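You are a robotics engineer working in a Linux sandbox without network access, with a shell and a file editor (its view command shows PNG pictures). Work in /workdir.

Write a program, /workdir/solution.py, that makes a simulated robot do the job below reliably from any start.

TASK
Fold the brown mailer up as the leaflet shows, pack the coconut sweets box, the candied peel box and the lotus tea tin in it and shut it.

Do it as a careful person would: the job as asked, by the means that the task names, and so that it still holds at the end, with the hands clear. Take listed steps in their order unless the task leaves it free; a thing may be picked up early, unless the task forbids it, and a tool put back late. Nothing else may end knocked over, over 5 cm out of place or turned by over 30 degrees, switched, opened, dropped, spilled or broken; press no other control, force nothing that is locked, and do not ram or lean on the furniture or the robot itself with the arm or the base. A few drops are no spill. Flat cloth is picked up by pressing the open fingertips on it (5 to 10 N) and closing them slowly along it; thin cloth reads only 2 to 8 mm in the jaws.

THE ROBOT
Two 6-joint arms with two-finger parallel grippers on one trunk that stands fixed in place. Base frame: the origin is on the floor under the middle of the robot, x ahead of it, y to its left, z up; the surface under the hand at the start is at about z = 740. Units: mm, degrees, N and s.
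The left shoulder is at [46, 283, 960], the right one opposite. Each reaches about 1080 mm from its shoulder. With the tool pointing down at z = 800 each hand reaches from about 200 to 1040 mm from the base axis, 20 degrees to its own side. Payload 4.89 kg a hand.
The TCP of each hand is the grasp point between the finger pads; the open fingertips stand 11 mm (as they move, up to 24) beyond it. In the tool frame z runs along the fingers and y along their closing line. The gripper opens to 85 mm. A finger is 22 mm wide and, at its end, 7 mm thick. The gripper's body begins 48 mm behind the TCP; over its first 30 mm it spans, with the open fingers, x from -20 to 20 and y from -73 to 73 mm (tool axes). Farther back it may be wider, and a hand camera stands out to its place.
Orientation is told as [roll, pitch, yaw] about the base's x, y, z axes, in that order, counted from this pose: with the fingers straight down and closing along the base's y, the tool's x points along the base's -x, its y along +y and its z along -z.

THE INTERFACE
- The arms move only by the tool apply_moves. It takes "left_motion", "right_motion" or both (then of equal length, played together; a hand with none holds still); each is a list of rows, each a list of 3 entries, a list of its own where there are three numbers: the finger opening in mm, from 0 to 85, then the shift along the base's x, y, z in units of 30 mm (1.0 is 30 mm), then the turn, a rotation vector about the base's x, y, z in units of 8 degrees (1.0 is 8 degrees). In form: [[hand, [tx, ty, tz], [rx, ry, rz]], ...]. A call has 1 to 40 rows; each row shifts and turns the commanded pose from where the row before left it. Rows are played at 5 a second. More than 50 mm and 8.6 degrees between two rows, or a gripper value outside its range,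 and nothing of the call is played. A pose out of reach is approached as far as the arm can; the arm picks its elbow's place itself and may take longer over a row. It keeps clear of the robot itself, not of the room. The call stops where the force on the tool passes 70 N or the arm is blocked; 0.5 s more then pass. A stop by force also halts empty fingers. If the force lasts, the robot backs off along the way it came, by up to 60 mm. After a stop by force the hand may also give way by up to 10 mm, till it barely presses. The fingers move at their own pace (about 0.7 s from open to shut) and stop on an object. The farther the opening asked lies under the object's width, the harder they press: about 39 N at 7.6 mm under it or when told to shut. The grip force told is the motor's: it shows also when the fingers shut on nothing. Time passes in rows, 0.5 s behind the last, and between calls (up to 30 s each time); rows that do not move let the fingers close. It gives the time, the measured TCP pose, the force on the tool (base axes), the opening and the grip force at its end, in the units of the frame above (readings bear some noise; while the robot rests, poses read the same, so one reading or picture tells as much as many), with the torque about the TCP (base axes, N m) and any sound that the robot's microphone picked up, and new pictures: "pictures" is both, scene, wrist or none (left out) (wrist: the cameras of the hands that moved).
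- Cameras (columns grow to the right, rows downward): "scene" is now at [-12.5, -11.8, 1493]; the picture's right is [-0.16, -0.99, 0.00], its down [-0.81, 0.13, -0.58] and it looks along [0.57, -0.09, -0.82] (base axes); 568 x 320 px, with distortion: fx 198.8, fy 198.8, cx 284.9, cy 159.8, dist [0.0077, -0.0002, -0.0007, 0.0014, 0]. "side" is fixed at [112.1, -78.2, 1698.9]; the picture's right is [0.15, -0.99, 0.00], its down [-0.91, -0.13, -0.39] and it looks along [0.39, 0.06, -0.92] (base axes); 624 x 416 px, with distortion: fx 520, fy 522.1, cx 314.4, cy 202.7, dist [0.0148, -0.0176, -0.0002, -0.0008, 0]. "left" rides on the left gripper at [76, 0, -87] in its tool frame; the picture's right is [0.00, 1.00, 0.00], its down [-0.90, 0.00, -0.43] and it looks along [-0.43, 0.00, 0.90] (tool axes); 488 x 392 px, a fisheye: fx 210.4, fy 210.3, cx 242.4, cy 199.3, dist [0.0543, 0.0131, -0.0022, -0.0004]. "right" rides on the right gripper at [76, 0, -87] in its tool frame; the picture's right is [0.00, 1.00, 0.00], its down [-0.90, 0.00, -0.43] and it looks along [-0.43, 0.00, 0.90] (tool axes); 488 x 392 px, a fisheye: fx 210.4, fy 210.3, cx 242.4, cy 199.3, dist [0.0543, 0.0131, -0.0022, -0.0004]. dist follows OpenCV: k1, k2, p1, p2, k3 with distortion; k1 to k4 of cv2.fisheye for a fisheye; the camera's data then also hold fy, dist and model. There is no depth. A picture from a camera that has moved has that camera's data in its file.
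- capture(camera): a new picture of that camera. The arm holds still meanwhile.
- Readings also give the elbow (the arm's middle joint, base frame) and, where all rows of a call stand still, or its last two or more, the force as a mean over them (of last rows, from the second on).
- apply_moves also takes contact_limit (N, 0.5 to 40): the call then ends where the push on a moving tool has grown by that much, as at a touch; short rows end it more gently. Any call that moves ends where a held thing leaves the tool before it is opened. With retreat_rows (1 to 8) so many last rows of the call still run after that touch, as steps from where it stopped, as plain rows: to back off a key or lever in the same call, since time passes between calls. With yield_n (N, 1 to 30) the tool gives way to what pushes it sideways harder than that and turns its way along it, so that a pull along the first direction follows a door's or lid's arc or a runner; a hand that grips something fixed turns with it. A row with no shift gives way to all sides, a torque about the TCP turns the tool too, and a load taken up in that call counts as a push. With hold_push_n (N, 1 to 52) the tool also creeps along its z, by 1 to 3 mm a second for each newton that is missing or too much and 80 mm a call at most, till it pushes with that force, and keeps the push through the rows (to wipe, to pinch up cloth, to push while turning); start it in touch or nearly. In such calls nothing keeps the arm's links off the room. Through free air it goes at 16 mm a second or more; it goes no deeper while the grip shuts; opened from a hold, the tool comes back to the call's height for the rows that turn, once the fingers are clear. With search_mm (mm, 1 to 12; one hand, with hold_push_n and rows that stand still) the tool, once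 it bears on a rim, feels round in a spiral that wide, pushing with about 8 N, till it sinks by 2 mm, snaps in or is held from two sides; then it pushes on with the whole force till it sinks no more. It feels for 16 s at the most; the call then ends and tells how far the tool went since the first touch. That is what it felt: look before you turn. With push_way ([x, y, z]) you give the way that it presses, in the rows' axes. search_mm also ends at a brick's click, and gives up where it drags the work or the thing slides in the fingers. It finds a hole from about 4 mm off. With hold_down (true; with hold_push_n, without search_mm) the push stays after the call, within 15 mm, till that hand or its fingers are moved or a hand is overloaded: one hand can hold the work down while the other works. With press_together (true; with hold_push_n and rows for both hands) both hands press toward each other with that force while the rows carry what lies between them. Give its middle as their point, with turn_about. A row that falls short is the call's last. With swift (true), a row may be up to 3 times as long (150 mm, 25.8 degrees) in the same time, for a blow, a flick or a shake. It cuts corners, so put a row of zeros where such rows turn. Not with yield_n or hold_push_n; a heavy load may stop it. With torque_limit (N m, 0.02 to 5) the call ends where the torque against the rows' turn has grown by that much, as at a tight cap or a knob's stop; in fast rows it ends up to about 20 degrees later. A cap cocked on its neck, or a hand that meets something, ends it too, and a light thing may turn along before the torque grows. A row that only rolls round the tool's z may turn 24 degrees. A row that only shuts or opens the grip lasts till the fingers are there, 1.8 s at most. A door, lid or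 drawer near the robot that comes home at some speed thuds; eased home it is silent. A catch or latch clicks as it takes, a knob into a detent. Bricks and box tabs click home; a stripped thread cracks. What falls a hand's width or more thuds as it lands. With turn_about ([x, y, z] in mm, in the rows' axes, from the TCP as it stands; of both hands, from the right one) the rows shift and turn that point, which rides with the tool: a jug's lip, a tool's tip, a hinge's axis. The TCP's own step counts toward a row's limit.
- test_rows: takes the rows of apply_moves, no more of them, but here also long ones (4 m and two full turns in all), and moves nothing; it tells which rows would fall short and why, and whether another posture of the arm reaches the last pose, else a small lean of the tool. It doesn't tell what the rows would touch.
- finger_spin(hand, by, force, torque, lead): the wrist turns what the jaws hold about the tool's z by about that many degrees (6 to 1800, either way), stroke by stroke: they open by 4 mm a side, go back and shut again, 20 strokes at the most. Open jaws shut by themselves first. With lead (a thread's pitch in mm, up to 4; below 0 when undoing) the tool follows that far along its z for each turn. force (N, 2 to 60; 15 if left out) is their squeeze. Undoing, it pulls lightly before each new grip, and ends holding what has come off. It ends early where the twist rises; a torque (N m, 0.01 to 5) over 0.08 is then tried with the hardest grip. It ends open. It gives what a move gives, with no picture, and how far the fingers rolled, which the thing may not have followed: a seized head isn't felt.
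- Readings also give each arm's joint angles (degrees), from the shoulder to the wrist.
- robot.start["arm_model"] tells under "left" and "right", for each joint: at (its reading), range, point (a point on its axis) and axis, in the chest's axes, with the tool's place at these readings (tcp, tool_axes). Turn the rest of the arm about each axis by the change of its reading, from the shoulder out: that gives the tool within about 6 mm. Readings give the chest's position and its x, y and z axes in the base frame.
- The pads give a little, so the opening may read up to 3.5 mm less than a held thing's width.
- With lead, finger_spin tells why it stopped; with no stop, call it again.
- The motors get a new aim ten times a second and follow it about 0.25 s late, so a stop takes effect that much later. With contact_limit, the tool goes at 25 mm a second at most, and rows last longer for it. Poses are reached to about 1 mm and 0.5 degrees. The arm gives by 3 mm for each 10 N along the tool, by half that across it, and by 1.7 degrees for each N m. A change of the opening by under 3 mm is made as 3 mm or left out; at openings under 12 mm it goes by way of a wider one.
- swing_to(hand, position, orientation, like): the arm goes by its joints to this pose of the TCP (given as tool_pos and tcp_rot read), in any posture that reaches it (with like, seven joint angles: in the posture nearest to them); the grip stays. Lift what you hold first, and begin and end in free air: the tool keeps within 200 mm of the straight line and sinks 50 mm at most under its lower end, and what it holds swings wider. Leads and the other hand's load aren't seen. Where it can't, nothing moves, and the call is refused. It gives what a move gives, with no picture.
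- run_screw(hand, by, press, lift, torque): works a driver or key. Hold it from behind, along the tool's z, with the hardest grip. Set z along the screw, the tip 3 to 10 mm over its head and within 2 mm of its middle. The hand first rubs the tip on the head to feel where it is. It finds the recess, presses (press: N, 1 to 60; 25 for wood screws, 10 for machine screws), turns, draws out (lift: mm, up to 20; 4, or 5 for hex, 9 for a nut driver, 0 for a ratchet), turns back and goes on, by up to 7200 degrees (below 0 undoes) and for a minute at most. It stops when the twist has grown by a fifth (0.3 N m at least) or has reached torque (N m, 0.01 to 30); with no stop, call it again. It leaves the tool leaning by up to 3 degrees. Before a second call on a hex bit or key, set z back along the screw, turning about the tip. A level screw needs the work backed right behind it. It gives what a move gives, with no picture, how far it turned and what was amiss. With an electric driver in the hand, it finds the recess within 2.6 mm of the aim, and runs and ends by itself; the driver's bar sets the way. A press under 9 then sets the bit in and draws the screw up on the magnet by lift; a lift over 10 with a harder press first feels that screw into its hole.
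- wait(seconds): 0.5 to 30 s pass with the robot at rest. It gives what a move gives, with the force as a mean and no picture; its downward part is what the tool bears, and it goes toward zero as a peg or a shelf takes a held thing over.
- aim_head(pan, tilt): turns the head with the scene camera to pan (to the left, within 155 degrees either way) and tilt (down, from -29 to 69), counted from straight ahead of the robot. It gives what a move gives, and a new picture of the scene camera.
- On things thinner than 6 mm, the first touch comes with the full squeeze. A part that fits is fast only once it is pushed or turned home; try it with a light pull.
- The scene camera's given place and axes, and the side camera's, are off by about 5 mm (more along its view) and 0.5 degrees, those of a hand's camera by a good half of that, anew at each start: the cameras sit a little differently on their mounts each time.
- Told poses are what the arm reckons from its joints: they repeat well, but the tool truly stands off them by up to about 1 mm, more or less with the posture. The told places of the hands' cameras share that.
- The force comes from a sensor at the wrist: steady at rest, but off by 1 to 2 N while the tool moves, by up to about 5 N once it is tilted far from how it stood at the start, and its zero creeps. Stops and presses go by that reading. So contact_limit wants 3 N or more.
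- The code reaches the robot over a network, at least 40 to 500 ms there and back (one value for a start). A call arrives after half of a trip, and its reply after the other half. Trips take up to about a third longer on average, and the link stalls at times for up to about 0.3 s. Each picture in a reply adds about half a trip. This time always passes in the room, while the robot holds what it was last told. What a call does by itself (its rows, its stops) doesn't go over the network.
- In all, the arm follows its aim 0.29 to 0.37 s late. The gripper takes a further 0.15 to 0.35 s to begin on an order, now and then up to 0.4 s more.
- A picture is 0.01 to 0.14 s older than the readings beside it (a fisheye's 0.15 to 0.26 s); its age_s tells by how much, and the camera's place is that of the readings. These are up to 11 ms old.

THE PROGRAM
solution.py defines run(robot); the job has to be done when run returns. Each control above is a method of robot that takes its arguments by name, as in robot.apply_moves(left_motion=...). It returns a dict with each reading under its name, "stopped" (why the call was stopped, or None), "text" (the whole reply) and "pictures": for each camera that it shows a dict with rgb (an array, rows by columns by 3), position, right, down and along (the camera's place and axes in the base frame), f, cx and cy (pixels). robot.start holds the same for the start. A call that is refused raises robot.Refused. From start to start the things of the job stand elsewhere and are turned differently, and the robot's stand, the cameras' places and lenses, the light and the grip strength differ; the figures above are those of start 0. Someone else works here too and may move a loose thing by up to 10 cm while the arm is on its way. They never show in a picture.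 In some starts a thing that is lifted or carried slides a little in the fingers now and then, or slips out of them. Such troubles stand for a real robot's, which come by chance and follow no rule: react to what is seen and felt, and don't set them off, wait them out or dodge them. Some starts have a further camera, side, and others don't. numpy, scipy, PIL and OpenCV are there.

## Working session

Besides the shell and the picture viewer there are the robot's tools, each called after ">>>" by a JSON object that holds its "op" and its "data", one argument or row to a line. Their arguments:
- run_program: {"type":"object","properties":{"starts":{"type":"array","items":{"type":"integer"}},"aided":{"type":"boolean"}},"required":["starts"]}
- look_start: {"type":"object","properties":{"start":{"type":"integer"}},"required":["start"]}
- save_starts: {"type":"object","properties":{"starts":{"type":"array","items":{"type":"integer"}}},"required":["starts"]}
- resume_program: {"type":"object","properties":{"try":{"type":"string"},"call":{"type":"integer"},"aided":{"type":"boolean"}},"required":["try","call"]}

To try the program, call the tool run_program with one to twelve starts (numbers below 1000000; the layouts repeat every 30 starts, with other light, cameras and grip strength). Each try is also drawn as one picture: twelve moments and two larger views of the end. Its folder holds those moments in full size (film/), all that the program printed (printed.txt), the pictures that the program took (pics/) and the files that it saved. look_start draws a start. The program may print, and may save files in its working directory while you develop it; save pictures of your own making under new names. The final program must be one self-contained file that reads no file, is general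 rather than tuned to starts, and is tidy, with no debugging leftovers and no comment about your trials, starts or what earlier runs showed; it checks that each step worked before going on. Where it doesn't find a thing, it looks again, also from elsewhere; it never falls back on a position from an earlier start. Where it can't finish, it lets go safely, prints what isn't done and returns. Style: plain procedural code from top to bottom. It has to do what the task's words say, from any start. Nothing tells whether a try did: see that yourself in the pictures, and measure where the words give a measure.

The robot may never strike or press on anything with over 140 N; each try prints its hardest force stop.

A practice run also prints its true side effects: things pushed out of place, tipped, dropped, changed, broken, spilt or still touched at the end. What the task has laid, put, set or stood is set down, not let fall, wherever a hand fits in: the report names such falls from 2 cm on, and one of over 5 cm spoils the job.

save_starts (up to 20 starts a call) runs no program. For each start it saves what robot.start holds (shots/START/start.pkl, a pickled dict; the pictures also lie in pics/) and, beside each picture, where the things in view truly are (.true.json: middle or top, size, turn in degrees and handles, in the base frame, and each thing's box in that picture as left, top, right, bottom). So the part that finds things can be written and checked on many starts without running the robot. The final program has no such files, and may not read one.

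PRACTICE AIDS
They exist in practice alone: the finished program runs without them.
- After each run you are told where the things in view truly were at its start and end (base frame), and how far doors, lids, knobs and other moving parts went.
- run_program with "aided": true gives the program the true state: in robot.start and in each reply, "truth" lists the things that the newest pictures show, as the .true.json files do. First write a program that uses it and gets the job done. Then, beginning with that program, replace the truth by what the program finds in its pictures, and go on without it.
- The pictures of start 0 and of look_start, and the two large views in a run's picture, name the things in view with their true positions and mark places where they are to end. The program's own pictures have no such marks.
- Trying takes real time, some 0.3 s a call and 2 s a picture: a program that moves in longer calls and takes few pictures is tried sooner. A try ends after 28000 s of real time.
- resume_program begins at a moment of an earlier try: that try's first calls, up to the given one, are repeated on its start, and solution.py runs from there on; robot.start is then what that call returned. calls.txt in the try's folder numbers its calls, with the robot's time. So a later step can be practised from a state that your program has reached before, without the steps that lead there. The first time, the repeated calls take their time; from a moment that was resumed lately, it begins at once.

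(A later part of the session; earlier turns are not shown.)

View /workdir/runs/069_start128/film.png

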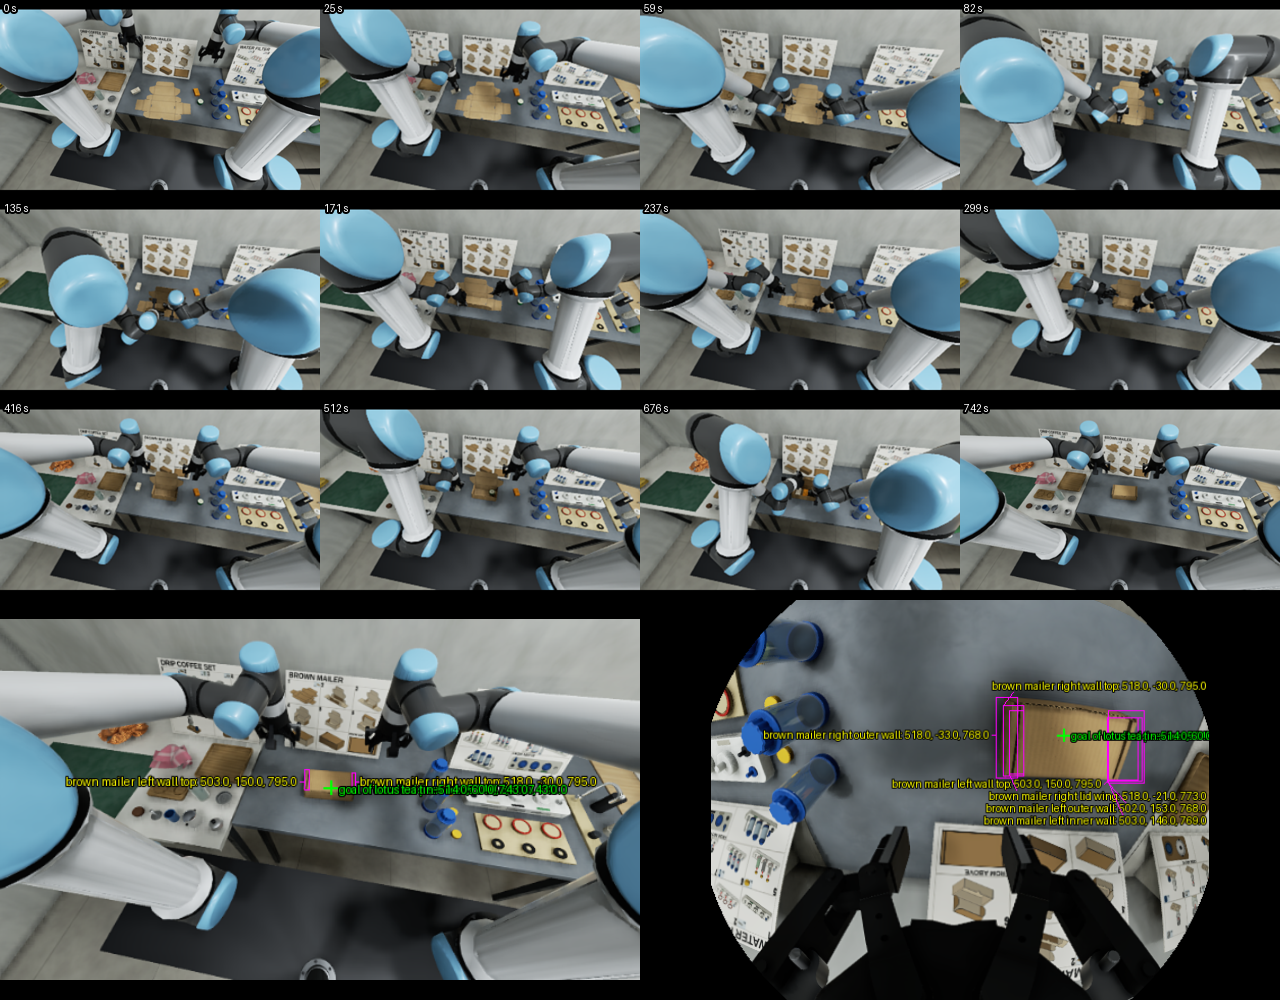

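>>> {"op": "run_program", "data": {
  "starts": [130,131,132,133,134,135,136,137,138,139]
}}

```text
start 130: the program ran to its end; ended at 705 s after 397 calls; force stops 0; side effects: none; picture: runs/070_start130/film.png
truly, at the start (base frame, mm): brown mailer middle [445.0, 19.0, 741.0], turned -78.0 degrees; coconut sweets box middle [577.0, 221.0, 751.0], turned -162.0 degrees; brown mailer inside top [449.0, 20.0, 743.0], turned -78.0 degrees; candied peel box middle [419.0, -240.0, 750.0], turned -35.0 degrees; lotus tea tin middle [515.0, -231.0, 752.0], turned -66.0 degrees; filter housing middle [601.0, -428.0, 807.0], turned -90.0 degrees; filter housing middle [496.0, -428.0, 807.0], turned -90.0 degrees; brown mailer right inner wall middle [481.0, -156.0, 741.0], turned to 0.0 degrees (shut 90.0, open 0.0); brown mailer right wall top middle [475.0, -128.0, 741.0], turned to -0.0 degrees (shut 90.0, open 0.0); brown mailer right back ear middle [540.0, -75.0, 741.0], turned to 0.0 degrees (shut 90.0, open 0.0); brown mailer right outer wall middle [469.0, -99.0, 741.0], turned to -0.0 degrees (shut 90.0, open 0.0); filter housing middle [391.0, -428.0, 807.0], turned -90.0 degrees; leaflet middle [790.0, -53.0, 873.0], turned -93.0 degrees; brown mailer right lid wing middle [612.0, -50.0, 741.0], turned to 0.0 degrees (shut 90.0, open 0.0); brown mailer left lid wing middle [572.0, 148.0, 741.0], turned to 0.0 degrees (shut 90.0, open 0.0); brown mailer right front ear middle [395.0, -105.0, 741.0], turned to -0.0 degrees (shut 90.0, open 0.0)
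truly, at the end (base frame, mm): brown mailer middle [511.0, -43.0, 741.0], turned -86.0 degrees; coconut sweets box middle [511.0, 9.0, 754.0], turned -179.0 degrees; brown mailer inside top [515.0, -43.0, 743.0], turned -86.0 degrees; candied peel box middle [517.0, -48.0, 753.0], turned 3.0 degrees; lotus tea tin middle [536.0, -95.0, 755.0], turned -57.0 degrees; brown mailer left wall top middle [505.0, 47.0, 794.0], turned to 94.4 degrees (shut 90.0, open 0.0); brown mailer right wall top middle [518.0, -133.0, 794.0], turned to 90.7 degrees (shut 90.0, open 0.0); brown mailer left lid wing middle [507.0, 37.0, 773.0], turned to 92.8 degrees (shut 90.0, open 0.0); brown mailer left outer wall middle [505.0, 50.0, 768.0], turned to 89.5 degrees (shut 90.0, open 0.0); brown mailer left inner wall middle [505.0, 43.0, 768.0], turned to 84.8 degrees (shut 90.0, open 0.0); brown mailer right lid wing middle [518.0, -124.0, 773.0], turned to 94.8 degrees (shut 90.0, open 0.0); brown mailer right outer wall middle [518.0, -137.0, 768.0], turned to 89.5 degrees (shut 90.0, open 0.0); brown mailer left back ear middle [532.0, 48.0, 766.0], turned to 89.4 degrees (shut 90.0, open 0.0); brown mailer right inner wall middle [517.0, -130.0, 769.0], turned to 88.5 degrees (shut 90.0, open 0.0); brown mailer left front ear middle [477.0, 44.0, 767.0], turned to 89.4 degrees (shut 90.0, open 0.0); brown mailer right back ear middle [545.0, -132.0, 766.0], turned to 89.4 degrees (shut 90.0, open 0.0)
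truly, parts that move: brown mailer right inner wall turns from 90 (shut) to 0 (open) degrees: 0 at the start, 0 to 109.6 on the way, 88.5 at the end; brown mailer right wall top turns from 90 (shut) to 0 (open) degrees: -0 at the start, -0 to 99.1 on the way, 90.7 at the end; brown mailer right back ear turns from 90 (shut) to 0 (open) degrees: 0 at the start, -27.3 to 137.8 on the way, 89.4 at the end; brown mailer right outer wall turns from 90 (shut) to 0 (open) degrees: -0 at the start, -2.1 to 90.4 on the way, 89.5 at the end; brown mailer right lid wing turns from 90 (shut) to 0 (open) degrees: 0 at the start, 0 to 160.9 on the way, 94.8 at the end; brown mailer left lid wing turns from 90 (shut) to 0 (open) degrees: 0 at the start, -0.5 to 157.8 on the way, 92.8 at the end; brown mailer right front ear turns from 90 (shut) to 0 (open) degrees: -0 at the start, -10.3 to 147.9 on the way, 89.4 at the end; brown mailer tuck flap turns from 90 (shut) to 0 (open) degrees: -0 at the start, -0 to 118.6 on the way, 88.1 at the end
The mailer is folded, packed and shut.

start 131: the program ran to its end; ended at 832 s after 406 calls; force stops 0; side effects: none; picture: runs/070_start131/film.png
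truly, at the start (base frame, mm): brown mailer middle [404.0, -74.0, 741.0], turned -71.0 degrees; coconut sweets box middle [533.0, 177.0, 751.0], turned 11.0 degrees; brown mailer inside top [407.0, -73.0, 743.0], turned -71.0 degrees; candied peel box middle [547.0, -324.0, 750.0], turned -30.0 degrees; lotus tea tin middle [606.0, -197.0, 752.0], turned -91.0 degrees; filter housing middle [496.0, -478.0, 807.0], turned -90.0 degrees; filter housing middle [601.0, -478.0, 807.0], turned -90.0 degrees; filter housing middle [391.0, -478.0, 807.0], turned -90.0 degrees; brown mailer right inner wall middle [460.0, -243.0, 741.0], turned to 0.0 degrees (shut 90.0, open 0.0); brown mailer left lid wing middle [514.0, 70.0, 741.0], turned to 0.0 degrees (shut 90.0, open 0.0); brown mailer right wall top middle [451.0, -216.0, 741.0], turned to -0.0 degrees (shut 90.0, open 0.0); brown mailer tuck flap middle [612.0, -4.0, 741.0], turned to -0.0 degrees (shut 90.0, open 0.0); brown mailer lid middle [545.0, -26.0, 741.0], turned to -0.0 degrees (shut 90.0, open 0.0); brown mailer left back ear middle [438.0, 55.0, 741.0], turned to 0.0 degrees (shut 90.0, open 0.0); brown mailer right outer wall middle [442.0, -188.0, 741.0], turned to -0.0 degrees (shut 90.0, open 0.0); brown mailer right back ear middle [509.0, -156.0, 741.0], turned to 0.0 degrees (shut 90.0, open 0.0)
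truly, at the end (base frame, mm): brown mailer middle [512.0, -93.0, 741.0], turned -87.0 degrees; coconut sweets box middle [514.0, -43.0, 754.0], turned -1.0 degrees; brown mailer inside top [516.0, -93.0, 743.0], turned -87.0 degrees; candied peel box middle [516.0, -99.0, 753.0], turned 3.0 degrees; lotus tea tin middle [535.0, -146.0, 755.0], turned -90.0 degrees; brown mailer left wall top middle [507.0, -3.0, 794.0], turned to 91.2 degrees (shut 90.0, open 0.0); brown mailer right wall top middle [518.0, -183.0, 794.0], turned to 93.0 degrees (shut 90.0, open 0.0); brown mailer left lid wing middle [509.0, -13.0, 773.0], turned to 94.9 degrees (shut 90.0, open 0.0); brown mailer left outer wall middle [507.0, 0.0, 768.0], turned to 89.5 degrees (shut 90.0, open 0.0); brown mailer right lid wing middle [518.0, -174.0, 773.0], turned to 93.4 degrees (shut 90.0, open 0.0); brown mailer right outer wall middle [518.0, -187.0, 768.0], turned to 89.5 degrees (shut 90.0, open 0.0); brown mailer left inner wall middle [507.0, -7.0, 769.0], turned to 88.0 degrees (shut 90.0, open 0.0); brown mailer right inner wall middle [518.0, -179.0, 768.0], turned to 86.3 degrees (shut 90.0, open 0.0); brown mailer left back ear middle [534.0, -2.0, 766.0], turned to 89.4 degrees (shut 90.0, open 0.0); brown mailer right back ear middle [545.0, -182.0, 766.0], turned to 89.4 degrees (shut 90.0, open 0.0); brown mailer left front ear middle [479.0, -5.0, 767.0], turned to 89.4 degrees (shut 90.0, open 0.0)
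truly, parts that move: brown mailer right inner wall turns from 90 (shut) to 0 (open) degrees: 0 at the start, 0 to 110.1 on the way, 86.3 at the end; brown mailer left lid wing turns from 90 (shut) to 0 (open) degrees: 0 at the start, 0 to 160.7 on the way, 94.9 at the end; brown mailer right wall top turns from 90 (shut) to 0 (open) degrees: -0 at the start, -0 to 98.7 on the way, 93 at the end; brown mailer tuck flap turns from 90 (shut) to 0 (open) degrees: -0 at the start, -0 to 116.3 on the way, 88 at the end; brown mailer lid turns from 90 (shut) to 0 (open) degrees: -0 at the start, -18.6 to 91.5 on the way, 91.5 at the end; brown mailer left back ear turns from 90 (shut) to 0 (open) degrees: 0 at the start, -36 to 148.1 on the way, 89.4 at the end; brown mailer right outer wall turns from 90 (shut) to 0 (open) degrees: -0 at the start, -1.8 to 90.3 on the way, 89.5 at the end; brown mailer right back ear turns from 90 (shut) to 0 (open) degrees: 0 at the start, -36 to 142.2 on the way, 89.4 at the end
The mailer is folded, packed and shut.

start 132: the program ran to its end; ended at 791 s after 465 calls; force stops 0; side effects: none; picture: runs/070_start132/film.png
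truly, at the start (base frame, mm): brown mailer middle [537.0, -88.0, 741.0], turned -66.0 degrees; coconut sweets box middle [672.0, 201.0, 751.0], turned 152.0 degrees; brown mailer inside top [541.0, -87.0, 743.0], turned -66.0 degrees; candied peel box middle [703.0, -306.0, 750.0], turned -10.0 degrees; lotus tea tin middle [535.0, -323.0, 752.0], turned -15.0 degrees; filter housing middle [491.0, -428.0, 807.0], turned -90.0 degrees; filter housing middle [596.0, -428.0, 807.0], turned -90.0 degrees; yellow end piece middle [491.0, -508.0, 747.0], turned -90.0 degrees; filter housing middle [701.0, -428.0, 807.0], turned -90.0 degrees; yellow end piece middle [581.0, -508.0, 747.0], turned -90.0 degrees; brown mailer right front ear middle [516.0, -220.0, 741.0], turned to -0.0 degrees (shut 90.0, open 0.0); brown mailer right inner wall middle [611.0, -251.0, 741.0], turned to 0.0 degrees (shut 90.0, open 0.0); brown mailer right wall top middle [599.0, -225.0, 741.0], turned to -0.0 degrees (shut 90.0, open 0.0); brown mailer left inner wall middle [463.0, 75.0, 741.0], turned to -0.0 degrees (shut 90.0, open 0.0); brown mailer right outer wall middle [587.0, -197.0, 741.0], turned to -0.0 degrees (shut 90.0, open 0.0); brown mailer left back ear middle [559.0, 44.0, 741.0], turned to 0.0 degrees (shut 90.0, open 0.0)
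truly, at the end (base frame, mm): brown mailer middle [526.0, -40.0, 741.0], turned -86.0 degrees; coconut sweets box middle [526.0, 12.0, 754.0], turned -180.0 degrees; brown mailer inside top [530.0, -39.0, 743.0], turned -86.0 degrees; candied peel box middle [530.0, -44.0, 753.0], turned 3.0 degrees; lotus tea tin middle [549.0, -93.0, 755.0], turned 35.0 degrees; brown mailer left wall top middle [520.0, 50.0, 794.0], turned to 90.5 degrees (shut 90.0, open 0.0); brown mailer right wall top middle [533.0, -130.0, 794.0], turned to 91.0 degrees (shut 90.0, open 0.0); brown mailer left lid wing middle [521.0, 40.0, 773.0], turned to 95.9 degrees (shut 90.0, open 0.0); brown mailer left outer wall middle [519.0, 54.0, 768.0], turned to 89.5 degrees (shut 90.0, open 0.0); brown mailer right lid wing middle [533.0, -121.0, 773.0], turned to 92.9 degrees (shut 90.0, open 0.0); brown mailer right outer wall middle [533.0, -133.0, 768.0], turned to 89.5 degrees (shut 90.0, open 0.0); brown mailer left inner wall middle [520.0, 46.0, 769.0], turned to 88.7 degrees (shut 90.0, open 0.0); brown mailer right inner wall middle [533.0, -126.0, 769.0], turned to 88.2 degrees (shut 90.0, open 0.0); brown mailer left back ear middle [547.0, 52.0, 766.0], turned to 89.4 degrees (shut 90.0, open 0.0); brown mailer left front ear middle [491.0, 48.0, 767.0], turned to 89.4 degrees (shut 90.0, open 0.0); brown mailer right back ear middle [560.0, -128.0, 766.0], turned to 89.4 degrees (shut 90.0, open 0.0)
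truly, parts that move: brown mailer right front ear turns from 90 (shut) to 0 (open) degrees: -0 at the start, -7.2 to 145.2 on the way, 89.4 at the end; brown mailer right inner wall turns from 90 (shut) to 0 (open) degrees: 0 at the start, 0 to 109.5 on the way, 88.2 at the end; brown mailer right wall top turns from 90 (shut) to 0 (open) degrees: -0 at the start, -0 to 99.2 on the way, 91 at the end; brown mailer left inner wall turns from 90 (shut) to 0 (open) degrees: -0 at the start, -0 to 101.8 on the way, 88.7 at the end; brown mailer right outer wall turns from 90 (shut) to 0 (open) degrees: -0 at the start, -1.1 to 90.5 on the way, 89.5 at the end; brown mailer left back ear turns from 90 (shut) to 0 (open) degrees: 0 at the start, -27.8 to 138.7 on the way, 89.4 at the end; brown mailer right back ear turns from 90 (shut) to 0 (open) degrees: 0 at the start, -27.8 to 142.2 on the way, 89.4 at the end; brown mailer right lid wing turns from 90 (shut) to 0 (open) degrees: 0 at the start, 0 to 157.7 on the way, 92.9 at the end
While trying to pack the coconut sweets box: it has slid in the fingers.
While trying to pack the coconut sweets box: the coconut sweets box does not sit right in the jaws.
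The mailer is folded, packed and shut.

start 133: the program ran to its end; ended at 744 s after 424 calls; force stops 0; side effects: none; picture: runs/070_start133/film.png
truly, at the start (base frame, mm): brown mailer middle [472.0, 56.0, 741.0], turned -103.0 degrees; coconut sweets box middle [534.0, 338.0, 751.0], turned -61.0 degrees; brown mailer inside top [476.0, 56.0, 743.0], turned -103.0 degrees; candied peel box middle [511.0, -228.0, 750.0], turned 156.0 degrees; lotus tea tin middle [606.0, -173.0, 752.0], turned 42.0 degrees; filter housing middle [651.0, -328.0, 807.0], turned -90.0 degrees; filter housing middle [546.0, -328.0, 807.0], turned -90.0 degrees; brown mailer left inner wall middle [511.0, 231.0, 741.0], turned to -0.0 degrees (shut 90.0, open 0.0); filter housing middle [441.0, -328.0, 807.0], turned -90.0 degrees; brown mailer left wall top middle [504.0, 203.0, 741.0], turned to -0.0 degrees (shut 90.0, open 0.0); brown mailer left back ear middle [568.0, 149.0, 741.0], turned to 0.0 degrees (shut 90.0, open 0.0); brown mailer left outer wall middle [498.0, 174.0, 741.0], turned to -0.0 degrees (shut 90.0, open 0.0); brown mailer right lid wing middle [596.0, -75.0, 741.0], turned to 0.0 degrees (shut 90.0, open 0.0); brown mailer left lid wing middle [640.0, 122.0, 741.0], turned to 0.0 degrees (shut 90.0, open 0.0); brown mailer right back ear middle [520.0, -68.0, 741.0], turned to 0.0 degrees (shut 90.0, open 0.0); brown mailer left front ear middle [424.0, 181.0, 741.0], turned to -0.0 degrees (shut 90.0, open 0.0)
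truly, at the end (base frame, mm): brown mailer middle [512.0, 59.0, 741.0], turned -87.0 degrees; coconut sweets box middle [511.0, 112.0, 754.0], turned 0.0 degrees; brown mailer inside top [516.0, 59.0, 743.0], turned -87.0 degrees; candied peel box middle [517.0, 55.0, 753.0], turned -178.0 degrees; lotus tea tin middle [536.0, 6.0, 755.0], turned -15.0 degrees; brown mailer left wall top middle [507.0, 149.0, 795.0], turned to 88.6 degrees (shut 90.0, open 0.0); brown mailer right wall top middle [517.0, -31.0, 795.0], turned to 90.5 degrees (shut 90.0, open 0.0); brown mailer left lid wing middle [508.0, 140.0, 773.0], turned to 93.8 degrees (shut 90.0, open 0.0); brown mailer left outer wall middle [507.0, 153.0, 768.0], turned to 89.5 degrees (shut 90.0, open 0.0); brown mailer right lid wing middle [518.0, -21.0, 773.0], turned to 94.7 degrees (shut 90.0, open 0.0); brown mailer left inner wall middle [507.0, 146.0, 769.0], turned to 90.7 degrees (shut 90.0, open 0.0); brown mailer right outer wall middle [518.0, -34.0, 768.0], turned to 89.5 degrees (shut 90.0, open 0.0); brown mailer right inner wall middle [517.0, -27.0, 769.0], turned to 88.7 degrees (shut 90.0, open 0.0); brown mailer left back ear middle [534.0, 151.0, 766.0], turned to 89.4 degrees (shut 90.0, open 0.0); brown mailer left front ear middle [479.0, 148.0, 767.0], turned to 89.4 degrees (shut 90.0, open 0.0); brown mailer right back ear middle [545.0, -29.0, 766.0], turned to 89.4 degrees (shut 90.0, open 0.0)
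truly, parts that move: brown mailer left inner wall turns from 90 (shut) to 0 (open) degrees: -0 at the start, -0 to 109.5 on the way, 90.7 at the end; brown mailer left wall top turns from 90 (shut) to 0 (open) degrees: -0 at the start, -0.6 to 98.3 on the way, 88.6 at the end; brown mailer left back ear turns from 90 (shut) to 0 (open) degrees: 0 at the start, -39.9 to 141.4 on the way, 89.4 at the end; brown mailer left outer wall turns from 90 (shut) to 0 (open) degrees: -0 at the start, -0.7 to 90.4 on the way, 89.5 at the end; brown mailer right lid wing turns from 90 (shut) to 0 (open) degrees: 0 at the start, 0 to 160.6 on the way, 94.7 at the end; brown mailer left lid wing turns from 90 (shut) to 0 (open) degrees: 0 at the start, -0.4 to 159.2 on the way, 93.8 at the end; brown mailer right back ear turns from 90 (shut) to 0 (open) degrees: 0 at the start, -39.9 to 143.3 on the way, 89.4 at the end; brown mailer left front ear turns from 90 (shut) to 0 (open) degrees: -0 at the start, -1.5 to 141.8 on the way, 89.4 at the end
While trying to pack the lotus tea tin: the fingers came down on the lotus tea tin.
The mailer is folded, packed and shut.

start 134: the program ran to its end; ended at 717 s after 396 calls; force stops 0; side effects: none; picture: runs/070_start134/film.png
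truly, at the start (base frame, mm): brown mailer middle [385.0, -138.0, 741.0], turned -86.0 degrees; coconut sweets box middle [622.0, 51.0, 751.0], turned 67.0 degrees; brown mailer inside top [389.0, -138.0, 743.0], turned -86.0 degrees; candied peel box middle [618.0, -266.0, 750.0], turned 59.0 degrees; lotus tea tin middle [667.0, -346.0, 752.0], turned -10.0 degrees; filter housing middle [496.0, -478.0, 807.0], turned -90.0 degrees; filter housing middle [601.0, -478.0, 807.0], turned -90.0 degrees; filter housing middle [391.0, -478.0, 807.0], turned -90.0 degrees; brown mailer right inner wall middle [396.0, -317.0, 741.0], turned to 0.0 degrees (shut 90.0, open 0.0); brown mailer right back ear middle [466.0, -244.0, 741.0], turned to 0.0 degrees (shut 90.0, open 0.0); brown mailer right lid wing middle [541.0, -229.0, 741.0], turned to 0.0 degrees (shut 90.0, open 0.0); leaflet middle [788.0, -89.0, 873.0], turned -93.0 degrees; brown mailer right wall top middle [394.0, -288.0, 741.0], turned to 0.0 degrees (shut 90.0, open 0.0); brown mailer left lid wing middle [528.0, -28.0, 741.0], turned to 0.0 degrees (shut 90.0, open 0.0); brown mailer right outer wall middle [393.0, -258.0, 741.0], turned to -0.0 degrees (shut 90.0, open 0.0); yellow end piece middle [481.0, -558.0, 747.0], turned -90.0 degrees
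truly, at the end (base frame, mm): brown mailer middle [510.0, -93.0, 741.0], turned -87.0 degrees; coconut sweets box middle [510.0, -39.0, 754.0], turned 0.0 degrees; brown mailer inside top [514.0, -92.0, 743.0], turned -87.0 degrees; candied peel box middle [515.0, -97.0, 753.0], turned 2.0 degrees; lotus tea tin middle [532.0, -145.0, 755.0], turned -22.0 degrees; brown mailer left wall top middle [506.0, -3.0, 794.0], turned to 91.7 degrees (shut 90.0, open 0.0); brown mailer right wall top middle [515.0, -183.0, 795.0], turned to 89.6 degrees (shut 90.0, open 0.0); brown mailer left lid wing middle [507.0, -12.0, 773.0], turned to 93.9 degrees (shut 90.0, open 0.0); brown mailer left outer wall middle [505.0, 1.0, 768.0], turned to 89.5 degrees (shut 90.0, open 0.0); brown mailer right lid wing middle [515.0, -173.0, 773.0], turned to 95.3 degrees (shut 90.0, open 0.0); brown mailer right outer wall middle [515.0, -186.0, 768.0], turned to 89.5 degrees (shut 90.0, open 0.0); brown mailer left inner wall middle [506.0, -6.0, 769.0], turned to 87.6 degrees (shut 90.0, open 0.0); brown mailer right inner wall middle [515.0, -179.0, 769.0], turned to 89.6 degrees (shut 90.0, open 0.0); brown mailer left back ear middle [533.0, -1.0, 766.0], turned to 89.4 degrees (shut 90.0, open 0.0); brown mailer right back ear middle [542.0, -181.0, 766.0], turned to 89.4 degrees (shut 90.0, open 0.0); brown mailer left front ear middle [477.0, -4.0, 767.0], turned to 89.4 degrees (shut 90.0, open 0.0)
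truly, parts that move: brown mailer right inner wall turns from 90 (shut) to 0 (open) degrees: 0 at the start, 0 to 106.9 on the way, 89.6 at the end; brown mailer right back ear turns from 90 (shut) to 0 (open) degrees: 0 at the start, -36.8 to 141 on the way, 89.4 at the end; brown mailer right lid wing turns from 90 (shut) to 0 (open) degrees: 0 at the start, 0 to 162.3 on the way, 95.3 at the end; brown mailer right wall top turns from 90 (shut) to 0 (open) degrees: 0 at the start, 0 to 98.7 on the way, 89.6 at the end; brown mailer left lid wing turns from 90 (shut) to 0 (open) degrees: 0 at the start, -0.7 to 159.6 on the way, 93.9 at the end; brown mailer right outer wall turns from 90 (shut) to 0 (open) degrees: -0 at the start, -2 to 90.4 on the way, 89.5 at the end; brown mailer tuck flap turns from 90 (shut) to 0 (open) degrees: -0 at the start, -0 to 117.7 on the way, 88 at the end; brown mailer lid turns from 90 (shut) to 0 (open) degrees: -0 at the start, -17.9 to 91.5 on the way, 91.5 at the end
The mailer is folded, packed and shut.

start 135: the program ran to its end; ended at 842 s after 460 calls; force stops 0; side effects: none; picture: runs/070_start135/film.png
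truly, at the start (base frame, mm): brown mailer middle [419.0, 3.0, 741.0], turned -67.0 degrees; coconut sweets box middle [457.0, 258.0, 751.0], turned -75.0 degrees; brown mailer inside top [423.0, 5.0, 743.0], turned -67.0 degrees; candied peel box middle [618.0, -170.0, 750.0], turned -152.0 degrees; lotus tea tin middle [481.0, -275.0, 752.0], turned 102.0 degrees; filter housing middle [601.0, -378.0, 807.0], turned -90.0 degrees; filter housing middle [496.0, -378.0, 807.0], turned -90.0 degrees; brown mailer left lid wing middle [518.0, 154.0, 741.0], turned to 0.0 degrees (shut 90.0, open 0.0); brown mailer left back ear middle [445.0, 134.0, 741.0], turned to 0.0 degrees (shut 90.0, open 0.0); brown mailer lid middle [557.0, 61.0, 741.0], turned to -0.0 degrees (shut 90.0, open 0.0); brown mailer tuck flap middle [622.0, 88.0, 741.0], turned to -0.0 degrees (shut 90.0, open 0.0); brown mailer back wall middle [489.0, 32.0, 741.0], turned to -0.0 degrees (shut 90.0, open 0.0); yellow end piece middle [571.0, -458.0, 747.0], turned -90.0 degrees; brown mailer left outer wall middle [373.0, 114.0, 741.0], turned to -0.0 degrees (shut 90.0, open 0.0); brown mailer left wall top middle [361.0, 142.0, 741.0], turned to -0.0 degrees (shut 90.0, open 0.0); brown mailer left inner wall middle [350.0, 168.0, 741.0], turned to -0.0 degrees (shut 90.0, open 0.0)
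truly, at the end (base frame, mm): brown mailer middle [510.0, 10.0, 741.0], turned -85.0 degrees; coconut sweets box middle [509.0, 63.0, 754.0], turned -3.0 degrees; brown mailer inside top [514.0, 11.0, 743.0], turned -85.0 degrees; candied peel box middle [515.0, 6.0, 753.0], turned -175.0 degrees; lotus tea tin middle [535.0, -41.0, 755.0], turned 156.0 degrees; brown mailer left wall top middle [502.0, 100.0, 794.0], turned to 93.9 degrees (shut 90.0, open 0.0); brown mailer right wall top middle [519.0, -80.0, 795.0], turned to 89.0 degrees (shut 90.0, open 0.0); brown mailer left lid wing middle [504.0, 91.0, 773.0], turned to 92.2 degrees (shut 90.0, open 0.0); brown mailer left outer wall middle [502.0, 103.0, 768.0], turned to 89.5 degrees (shut 90.0, open 0.0); brown mailer right lid wing middle [518.0, -70.0, 773.0], turned to 95.4 degrees (shut 90.0, open 0.0); brown mailer right outer wall middle [519.0, -83.0, 768.0], turned to 89.5 degrees (shut 90.0, open 0.0); brown mailer left inner wall middle [502.0, 96.0, 768.0], turned to 85.4 degrees (shut 90.0, open 0.0); brown mailer right inner wall middle [518.0, -76.0, 769.0], turned to 90.2 degrees (shut 90.0, open 0.0); brown mailer left back ear middle [529.0, 102.0, 766.0], turned to 89.4 degrees (shut 90.0, open 0.0); brown mailer left front ear middle [474.0, 97.0, 767.0], turned to 89.4 degrees (shut 90.0, open 0.0); brown mailer right back ear middle [546.0, -77.0, 766.0], turned to 89.4 degrees (shut 90.0, open 0.0)
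truly, parts that move: brown mailer left lid wing turns from 90 (shut) to 0 (open) degrees: 0 at the start, 0 to 156.5 on the way, 92.2 at the end; brown mailer left back ear turns from 90 (shut) to 0 (open) degrees: 0 at the start, -32.8 to 141.6 on the way, 89.4 at the end; brown mailer lid turns from 90 (shut) to 0 (open) degrees: -0 at the start, -17.6 to 91.4 on the way, 91.4 at the end; brown mailer tuck flap turns from 90 (shut) to 0 (open) degrees: -0 at the start, -0.8 to 117.9 on the way, 88.1 at the end; brown mailer back wall turns from 90 (shut) to 0 (open) degrees: -0 at the start, -0 to 149.6 on the way, 91.4 at the end; brown mailer left outer wall turns from 90 (shut) to 0 (open) degrees: -0 at the start, -1.4 to 90.4 on the way, 89.5 at the end; brown mailer left wall top turns from 90 (shut) to 0 (open) degrees: -0 at the start, -0.6 to 97.5 on the way, 93.9 at the end; brown mailer left inner wall turns from 90 (shut) to 0 (open) degrees: -0 at the start, -0 to 98 on the way, 85.4 at the end
While trying to pack the lotus tea tin: the lotus tea tin does not sit right in the jaws.
The mailer is folded, packed and shut.

start 136: the program ran to its end; ended at 707 s after 402 calls; force stops 0; side effects: none; picture: runs/070_start136/film.png
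truly, at the start (base frame, mm): brown mailer middle [525.0, -68.0, 741.0], turned -109.0 degrees; coconut sweets box middle [701.0, 119.0, 751.0], turned 36.0 degrees; brown mailer inside top [529.0, -69.0, 743.0], turned -109.0 degrees; candied peel box middle [513.0, -394.0, 750.0], turned 54.0 degrees; lotus tea tin middle [724.0, -375.0, 752.0], turned 103.0 degrees; filter housing middle [596.0, -478.0, 807.0], turned -90.0 degrees; filter housing middle [491.0, -478.0, 807.0], turned -90.0 degrees; filter housing middle [701.0, -478.0, 807.0], turned -90.0 degrees; brown mailer left inner wall middle [583.0, 102.0, 741.0], turned to -0.0 degrees (shut 90.0, open 0.0); brown mailer left wall top middle [574.0, 74.0, 741.0], turned to -0.0 degrees (shut 90.0, open 0.0); brown mailer left outer wall middle [564.0, 46.0, 741.0], turned to -0.0 degrees (shut 90.0, open 0.0); brown mailer left front ear middle [491.0, 61.0, 741.0], turned to -0.0 degrees (shut 90.0, open 0.0); brown mailer left back ear middle [631.0, 14.0, 741.0], turned to 0.0 degrees (shut 90.0, open 0.0); yellow end piece middle [581.0, -558.0, 747.0], turned -90.0 degrees; brown mailer right inner wall middle [468.0, -237.0, 741.0], turned to 0.0 degrees (shut 90.0, open 0.0); brown mailer front wall middle [454.0, -43.0, 741.0], turned to 0.0 degrees (shut 90.0, open 0.0)
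truly, at the end (base frame, mm): brown mailer middle [529.0, -91.0, 741.0], turned -87.0 degrees; coconut sweets box middle [531.0, -40.0, 754.0], turned -2.0 degrees; brown mailer inside top [533.0, -91.0, 743.0], turned -87.0 degrees; candied peel box middle [532.0, -97.0, 753.0], turned -177.0 degrees; lotus tea tin middle [550.0, -144.0, 755.0], turned 152.0 degrees; brown mailer left wall top middle [524.0, -1.0, 794.0], turned to 90.9 degrees (shut 90.0, open 0.0); brown mailer right wall top middle [534.0, -181.0, 795.0], turned to 88.8 degrees (shut 90.0, open 0.0); brown mailer left lid wing middle [526.0, -11.0, 773.0], turned to 94.6 degrees (shut 90.0, open 0.0); brown mailer left outer wall middle [524.0, 2.0, 768.0], turned to 89.5 degrees (shut 90.0, open 0.0); brown mailer right lid wing middle [534.0, -172.0, 773.0], turned to 92.7 degrees (shut 90.0, open 0.0); brown mailer left inner wall middle [524.0, -5.0, 769.0], turned to 88.4 degrees (shut 90.0, open 0.0); brown mailer right outer wall middle [534.0, -185.0, 768.0], turned to 89.5 degrees (shut 90.0, open 0.0); brown mailer right inner wall middle [534.0, -177.0, 769.0], turned to 90.4 degrees (shut 90.0, open 0.0); brown mailer left back ear middle [552.0, 0.0, 766.0], turned to 89.4 degrees (shut 90.0, open 0.0); brown mailer left front ear middle [496.0, -3.0, 767.0], turned to 89.4 degrees (shut 90.0, open 0.0); brown mailer right back ear middle [561.0, -180.0, 766.0], turned to 89.4 degrees (shut 90.0, open 0.0)
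truly, parts that move: brown mailer left inner wall turns from 90 (shut) to 0 (open) degrees: -0 at the start, -0 to 100 on the way, 88.4 at the end; brown mailer left wall top turns from 90 (shut) to 0 (open) degrees: -0 at the start, -0.5 to 97.8 on the way, 90.9 at the end; brown mailer left outer wall turns from 90 (shut) to 0 (open) degrees: -0 at the start, -2.1 to 90.4 on the way, 89.5 at the end; brown mailer left front ear turns from 90 (shut) to 0 (open) degrees: -0 at the start, -10.9 to 144.9 on the way, 89.4 at the end; brown mailer left back ear turns from 90 (shut) to 0 (open) degrees: 0 at the start, -28.8 to 141.3 on the way, 89.4 at the end; brown mailer right inner wall turns from 90 (shut) to 0 (open) degrees: 0 at the start, 0 to 110.1 on the way, 90.4 at the end; brown mailer front wall turns from 90 (shut) to 0 (open) degrees: 0 at the start, -2.1 to 139.9 on the way, 89.1 at the end; brown mailer lid turns from 90 (shut) to 0 (open) degrees: -0 at the start, -17.9 to 91.5 on the way, 91.5 at the end
While trying to pack the coconut sweets box: the coconut sweets box does not sit right in the jaws.
The mailer is folded, packed and shut.

start 137: the program ran to its end; ended at 850 s after 404 calls; force stops 0; side effects: none; picture: runs/070_start137/film.png
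truly, at the start (base frame, mm): brown mailer middle [437.0, 51.0, 741.0], turned -112.0 degrees; coconut sweets box middle [615.0, 318.0, 751.0], turned 44.0 degrees; brown mailer inside top [441.0, 49.0, 743.0], turned -112.0 degrees; candied peel box middle [396.0, -201.0, 750.0], turned 160.0 degrees; lotus tea tin middle [623.0, -179.0, 752.0], turned 33.0 degrees; filter housing middle [601.0, -328.0, 807.0], turned -90.0 degrees; filter housing middle [496.0, -328.0, 807.0], turned -90.0 degrees; brown mailer left inner wall middle [505.0, 216.0, 741.0], turned to -0.0 degrees (shut 90.0, open 0.0); filter housing middle [391.0, -328.0, 807.0], turned -90.0 degrees; brown mailer left wall top middle [494.0, 190.0, 741.0], turned to -0.0 degrees (shut 90.0, open 0.0); brown mailer left back ear middle [548.0, 126.0, 741.0], turned to 0.0 degrees (shut 90.0, open 0.0); leaflet middle [785.0, 76.0, 873.0], turned -89.0 degrees; brown mailer left outer wall middle [482.0, 162.0, 741.0], turned to -0.0 degrees (shut 90.0, open 0.0); brown mailer left lid wing middle [614.0, 88.0, 741.0], turned to 0.0 degrees (shut 90.0, open 0.0); brown mailer right lid wing middle [538.0, -99.0, 741.0], turned to 0.0 degrees (shut 90.0, open 0.0); brown mailer left front ear middle [410.0, 182.0, 741.0], turned to -0.0 degrees (shut 90.0, open 0.0)
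truly, at the end (base frame, mm): brown mailer middle [511.0, 60.0, 741.0], turned -87.0 degrees; coconut sweets box middle [512.0, 112.0, 754.0], turned 1.0 degrees; brown mailer inside top [515.0, 60.0, 743.0], turned -87.0 degrees; candied peel box middle [515.0, 55.0, 753.0], turned -177.0 degrees; lotus tea tin middle [534.0, 7.0, 755.0], turned 37.0 degrees; brown mailer left wall top middle [506.0, 150.0, 794.0], turned to 94.2 degrees (shut 90.0, open 0.0); brown mailer right wall top middle [516.0, -30.0, 795.0], turned to 88.8 degrees (shut 90.0, open 0.0); brown mailer left lid wing middle [507.0, 140.0, 773.0], turned to 94.8 degrees (shut 90.0, open 0.0); brown mailer left outer wall middle [506.0, 153.0, 768.0], turned to 89.5 degrees (shut 90.0, open 0.0); brown mailer right lid wing middle [517.0, -20.0, 773.0], turned to 94.4 degrees (shut 90.0, open 0.0); brown mailer right outer wall middle [516.0, -33.0, 768.0], turned to 89.5 degrees (shut 90.0, open 0.0); brown mailer left inner wall middle [506.0, 146.0, 768.0], turned to 85.0 degrees (shut 90.0, open 0.0); brown mailer right inner wall middle [516.0, -26.0, 769.0], turned to 90.4 degrees (shut 90.0, open 0.0); brown mailer left back ear middle [533.0, 151.0, 766.0], turned to 89.4 degrees (shut 90.0, open 0.0); brown mailer left front ear middle [478.0, 148.0, 767.0], turned to 89.4 degrees (shut 90.0, open 0.0); brown mailer right back ear middle [543.0, -29.0, 766.0], turned to 89.4 degrees (shut 90.0, open 0.0)
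truly, parts that move: brown mailer left inner wall turns from 90 (shut) to 0 (open) degrees: -0 at the start, -0 to 109.5 on the way, 85 at the end; brown mailer left wall top turns from 90 (shut) to 0 (open) degrees: -0 at the start, -0.6 to 97.9 on the way, 94.2 at the end; brown mailer left back ear turns from 90 (shut) to 0 (open) degrees: 0 at the start, -29.3 to 141.3 on the way, 89.4 at the end; brown mailer left outer wall turns from 90 (shut) to 0 (open) degrees: -0 at the start, -2.1 to 90.3 on the way, 89.5 at the end; brown mailer left lid wing turns from 90 (shut) to 0 (open) degrees: 0 at the start, 0 to 160.4 on the way, 94.8 at the end; brown mailer right lid wing turns from 90 (shut) to 0 (open) degrees: 0 at the start, 0 to 159.8 on the way, 94.4 at the end; brown mailer left front ear turns from 90 (shut) to 0 (open) degrees: -0 at the start, -7.9 to 144.4 on the way, 89.4 at the end; brown mailer tuck flap turns from 90 (shut) to 0 (open) degrees: -0 at the start, -0 to 116.1 on the way, 88 at the end
The mailer is folded, packed and shut.

start 138: the program ran to its end; ended at 762 s after 398 calls; force stops 0; side effects: none; picture: runs/070_start138/film.png
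truly, at the start (base frame, mm): brown mailer middle [540.0, -3.0, 741.0], turned -85.0 degrees; coconut sweets box middle [555.0, 256.0, 751.0], turned -157.0 degrees; brown mailer inside top [544.0, -3.0, 743.0], turned -85.0 degrees; candied peel box middle [684.0, -214.0, 750.0], turned 1.0 degrees; lotus tea tin middle [780.0, -280.0, 752.0], turned 128.0 degrees; filter housing middle [596.0, -378.0, 807.0], turned -90.0 degrees; filter housing middle [491.0, -378.0, 807.0], turned -90.0 degrees; filter housing middle [701.0, -378.0, 807.0], turned -90.0 degrees; bamboo tray middle [663.0, 466.0, 750.0], turned -90.0 degrees; yellow end piece middle [581.0, -458.0, 747.0], turned -90.0 degrees; brown mailer left lid wing middle [680.0, 111.0, 741.0], turned to 0.0 degrees (shut 90.0, open 0.0); yellow end piece middle [671.0, -458.0, 747.0], turned -90.0 degrees; brown mailer left back ear middle [604.0, 114.0, 741.0], turned to 0.0 degrees (shut 90.0, open 0.0); yellow end piece middle [491.0, -458.0, 747.0], turned -90.0 degrees; brown mailer left inner wall middle [524.0, 175.0, 741.0], turned to -0.0 degrees (shut 90.0, open 0.0); drip plate middle [493.0, 401.0, 747.0], turned -90.0 degrees
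truly, at the end (base frame, mm): brown mailer middle [528.0, 5.0, 741.0], turned -85.0 degrees; coconut sweets box middle [529.0, 57.0, 754.0], turned 177.0 degrees; brown mailer inside top [532.0, 6.0, 743.0], turned -85.0 degrees; candied peel box middle [532.0, 0.0, 753.0], turned 5.0 degrees; lotus tea tin middle [555.0, -47.0, 755.0], turned 44.0 degrees; brown mailer left wall top middle [520.0, 95.0, 794.0], turned to 94.0 degrees (shut 90.0, open 0.0); brown mailer right wall top middle [535.0, -85.0, 794.0], turned to 92.3 degrees (shut 90.0, open 0.0); brown mailer left lid wing middle [522.0, 86.0, 773.0], turned to 93.6 degrees (shut 90.0, open 0.0); brown mailer left outer wall middle [520.0, 99.0, 768.0], turned to 89.5 degrees (shut 90.0, open 0.0); brown mailer right lid wing middle [535.0, -75.0, 773.0], turned to 94.6 degrees (shut 90.0, open 0.0); brown mailer right outer wall middle [536.0, -88.0, 768.0], turned to 89.5 degrees (shut 90.0, open 0.0); brown mailer left inner wall middle [521.0, 91.0, 768.0], turned to 85.2 degrees (shut 90.0, open 0.0); brown mailer right inner wall middle [535.0, -81.0, 769.0], turned to 86.9 degrees (shut 90.0, open 0.0); brown mailer left back ear middle [548.0, 97.0, 766.0], turned to 89.4 degrees (shut 90.0, open 0.0); brown mailer left front ear middle [492.0, 93.0, 767.0], turned to 89.4 degrees (shut 90.0, open 0.0); brown mailer right back ear middle [563.0, -82.0, 766.0], turned to 89.4 degrees (shut 90.0, open 0.0)
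truly, parts that move: brown mailer left lid wing turns from 90 (shut) to 0 (open) degrees: 0 at the start, -0.5 to 158.7 on the way, 93.6 at the end; brown mailer left back ear turns from 90 (shut) to 0 (open) degrees: 0 at the start, -29.1 to 143.5 on the way, 89.4 at the end; brown mailer left inner wall turns from 90 (shut) to 0 (open) degrees: -0 at the start, -0 to 100.4 on the way, 85.2 at the end; brown mailer right back ear turns from 90 (shut) to 0 (open) degrees: 0 at the start, -29.1 to 139.4 on the way, 89.4 at the end; brown mailer right lid wing turns from 90 (shut) to 0 (open) degrees: 0 at the start, 0 to 160.3 on the way, 94.6 at the end; brown mailer right wall top turns from 90 (shut) to 0 (open) degrees: -0 at the start, -0 to 98.5 on the way, 92.3 at the end; brown mailer right inner wall turns from 90 (shut) to 0 (open) degrees: 0 at the start, 0 to 99.7 on the way, 86.9 at the end; brown mailer right outer wall turns from 90 (shut) to 0 (open) degrees: -0 at the start, -2 to 90.4 on the way, 89.5 at the end
The mailer is folded, packed and shut.

start 139: the program ran to its end; ended at 787 s after 422 calls; force stops 0; side effects: none; picture: runs/070_start139/film.png
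truly, at the start (base frame, mm): brown mailer middle [463.0, 5.0, 741.0], turned -69.0 degrees; coconut sweets box middle [492.0, 251.0, 751.0], turned 128.0 degrees; brown mailer inside top [467.0, 7.0, 743.0], turned -69.0 degrees; candied peel box middle [459.0, -238.0, 750.0], turned 146.0 degrees; lotus tea tin middle [569.0, -263.0, 752.0], turned 150.0 degrees; filter housing middle [546.0, -378.0, 807.0], turned -90.0 degrees; filter housing middle [651.0, -378.0, 807.0], turned -90.0 degrees; filter housing middle [441.0, -378.0, 807.0], turned -90.0 degrees; brown mailer left lid wing middle [566.0, 154.0, 741.0], turned to 0.0 degrees (shut 90.0, open 0.0); brown mailer left back ear middle [492.0, 135.0, 741.0], turned to 0.0 degrees (shut 90.0, open 0.0); yellow end piece middle [531.0, -458.0, 747.0], turned -90.0 degrees; brown mailer lid middle [602.0, 59.0, 741.0], turned to -0.0 degrees (shut 90.0, open 0.0); yellow end piece middle [621.0, -458.0, 747.0], turned -90.0 degrees; brown mailer back wall middle [534.0, 33.0, 741.0], turned to -0.0 degrees (shut 90.0, open 0.0); brown mailer left outer wall middle [420.0, 117.0, 741.0], turned to -0.0 degrees (shut 90.0, open 0.0); brown mailer tuck flap middle [668.0, 85.0, 741.0], turned to -0.0 degrees (shut 90.0, open 0.0)
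truly, at the end (base frame, mm): brown mailer middle [511.0, 9.0, 741.0], turned -87.0 degrees; coconut sweets box middle [513.0, 61.0, 754.0], turned 179.0 degrees; brown mailer inside top [515.0, 9.0, 743.0], turned -87.0 degrees; candied peel box middle [515.0, 4.0, 753.0], turned -178.0 degrees; lotus tea tin middle [532.0, -44.0, 755.0], turned -177.0 degrees; brown mailer left wall top middle [506.0, 99.0, 794.0], turned to 93.9 degrees (shut 90.0, open 0.0); brown mailer right wall top middle [517.0, -81.0, 794.0], turned to 92.7 degrees (shut 90.0, open 0.0); brown mailer left lid wing middle [507.0, 90.0, 773.0], turned to 93.9 degrees (shut 90.0, open 0.0); brown mailer left outer wall middle [506.0, 102.0, 768.0], turned to 89.5 degrees (shut 90.0, open 0.0); brown mailer right lid wing middle [517.0, -71.0, 773.0], turned to 95.5 degrees (shut 90.0, open 0.0); brown mailer right outer wall middle [517.0, -84.0, 768.0], turned to 89.5 degrees (shut 90.0, open 0.0); brown mailer left inner wall middle [506.0, 95.0, 768.0], turned to 85.3 degrees (shut 90.0, open 0.0); brown mailer right inner wall middle [516.0, -77.0, 768.0], turned to 86.5 degrees (shut 90.0, open 0.0); brown mailer left back ear middle [533.0, 100.0, 766.0], turned to 89.4 degrees (shut 90.0, open 0.0); brown mailer right back ear middle [544.0, -79.0, 766.0], turned to 89.4 degrees (shut 90.0, open 0.0); brown mailer left front ear middle [478.0, 97.0, 767.0], turned to 89.4 degrees (shut 90.0, open 0.0)
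truly, parts that move: brown mailer left lid wing turns from 90 (shut) to 0 (open) degrees: 0 at the start, -9 to 159.5 on the way, 93.9 at the end; brown mailer left back ear turns from 90 (shut) to 0 (open) degrees: 0 at the start, -30.4 to 142.1 on the way, 89.4 at the end; brown mailer lid turns from 90 (shut) to 0 (open) degrees: -0 at the start, -16.3 to 91.5 on the way, 91.4 at the end; brown mailer back wall turns from 90 (shut) to 0 (open) degrees: -0 at the start, -0 to 149 on the way, 91.4 at the end; brown mailer left outer wall turns from 90 (shut) to 0 (open) degrees: -0 at the start, -1.7 to 90.5 on the way, 89.5 at the end; brown mailer tuck flap turns from 90 (shut) to 0 (open) degrees: -0 at the start, -0.2 to 117.3 on the way, 88.1 at the end; brown mailer right back ear turns from 90 (shut) to 0 (open) degrees: 0 at the start, -30.4 to 140.4 on the way, 89.4 at the end; brown mailer right inner wall turns from 90 (shut) to 0 (open) degrees: 0 at the start, 0 to 110.1 on the way, 86.5 at the end
The mailer is folded, packed and shut.
```

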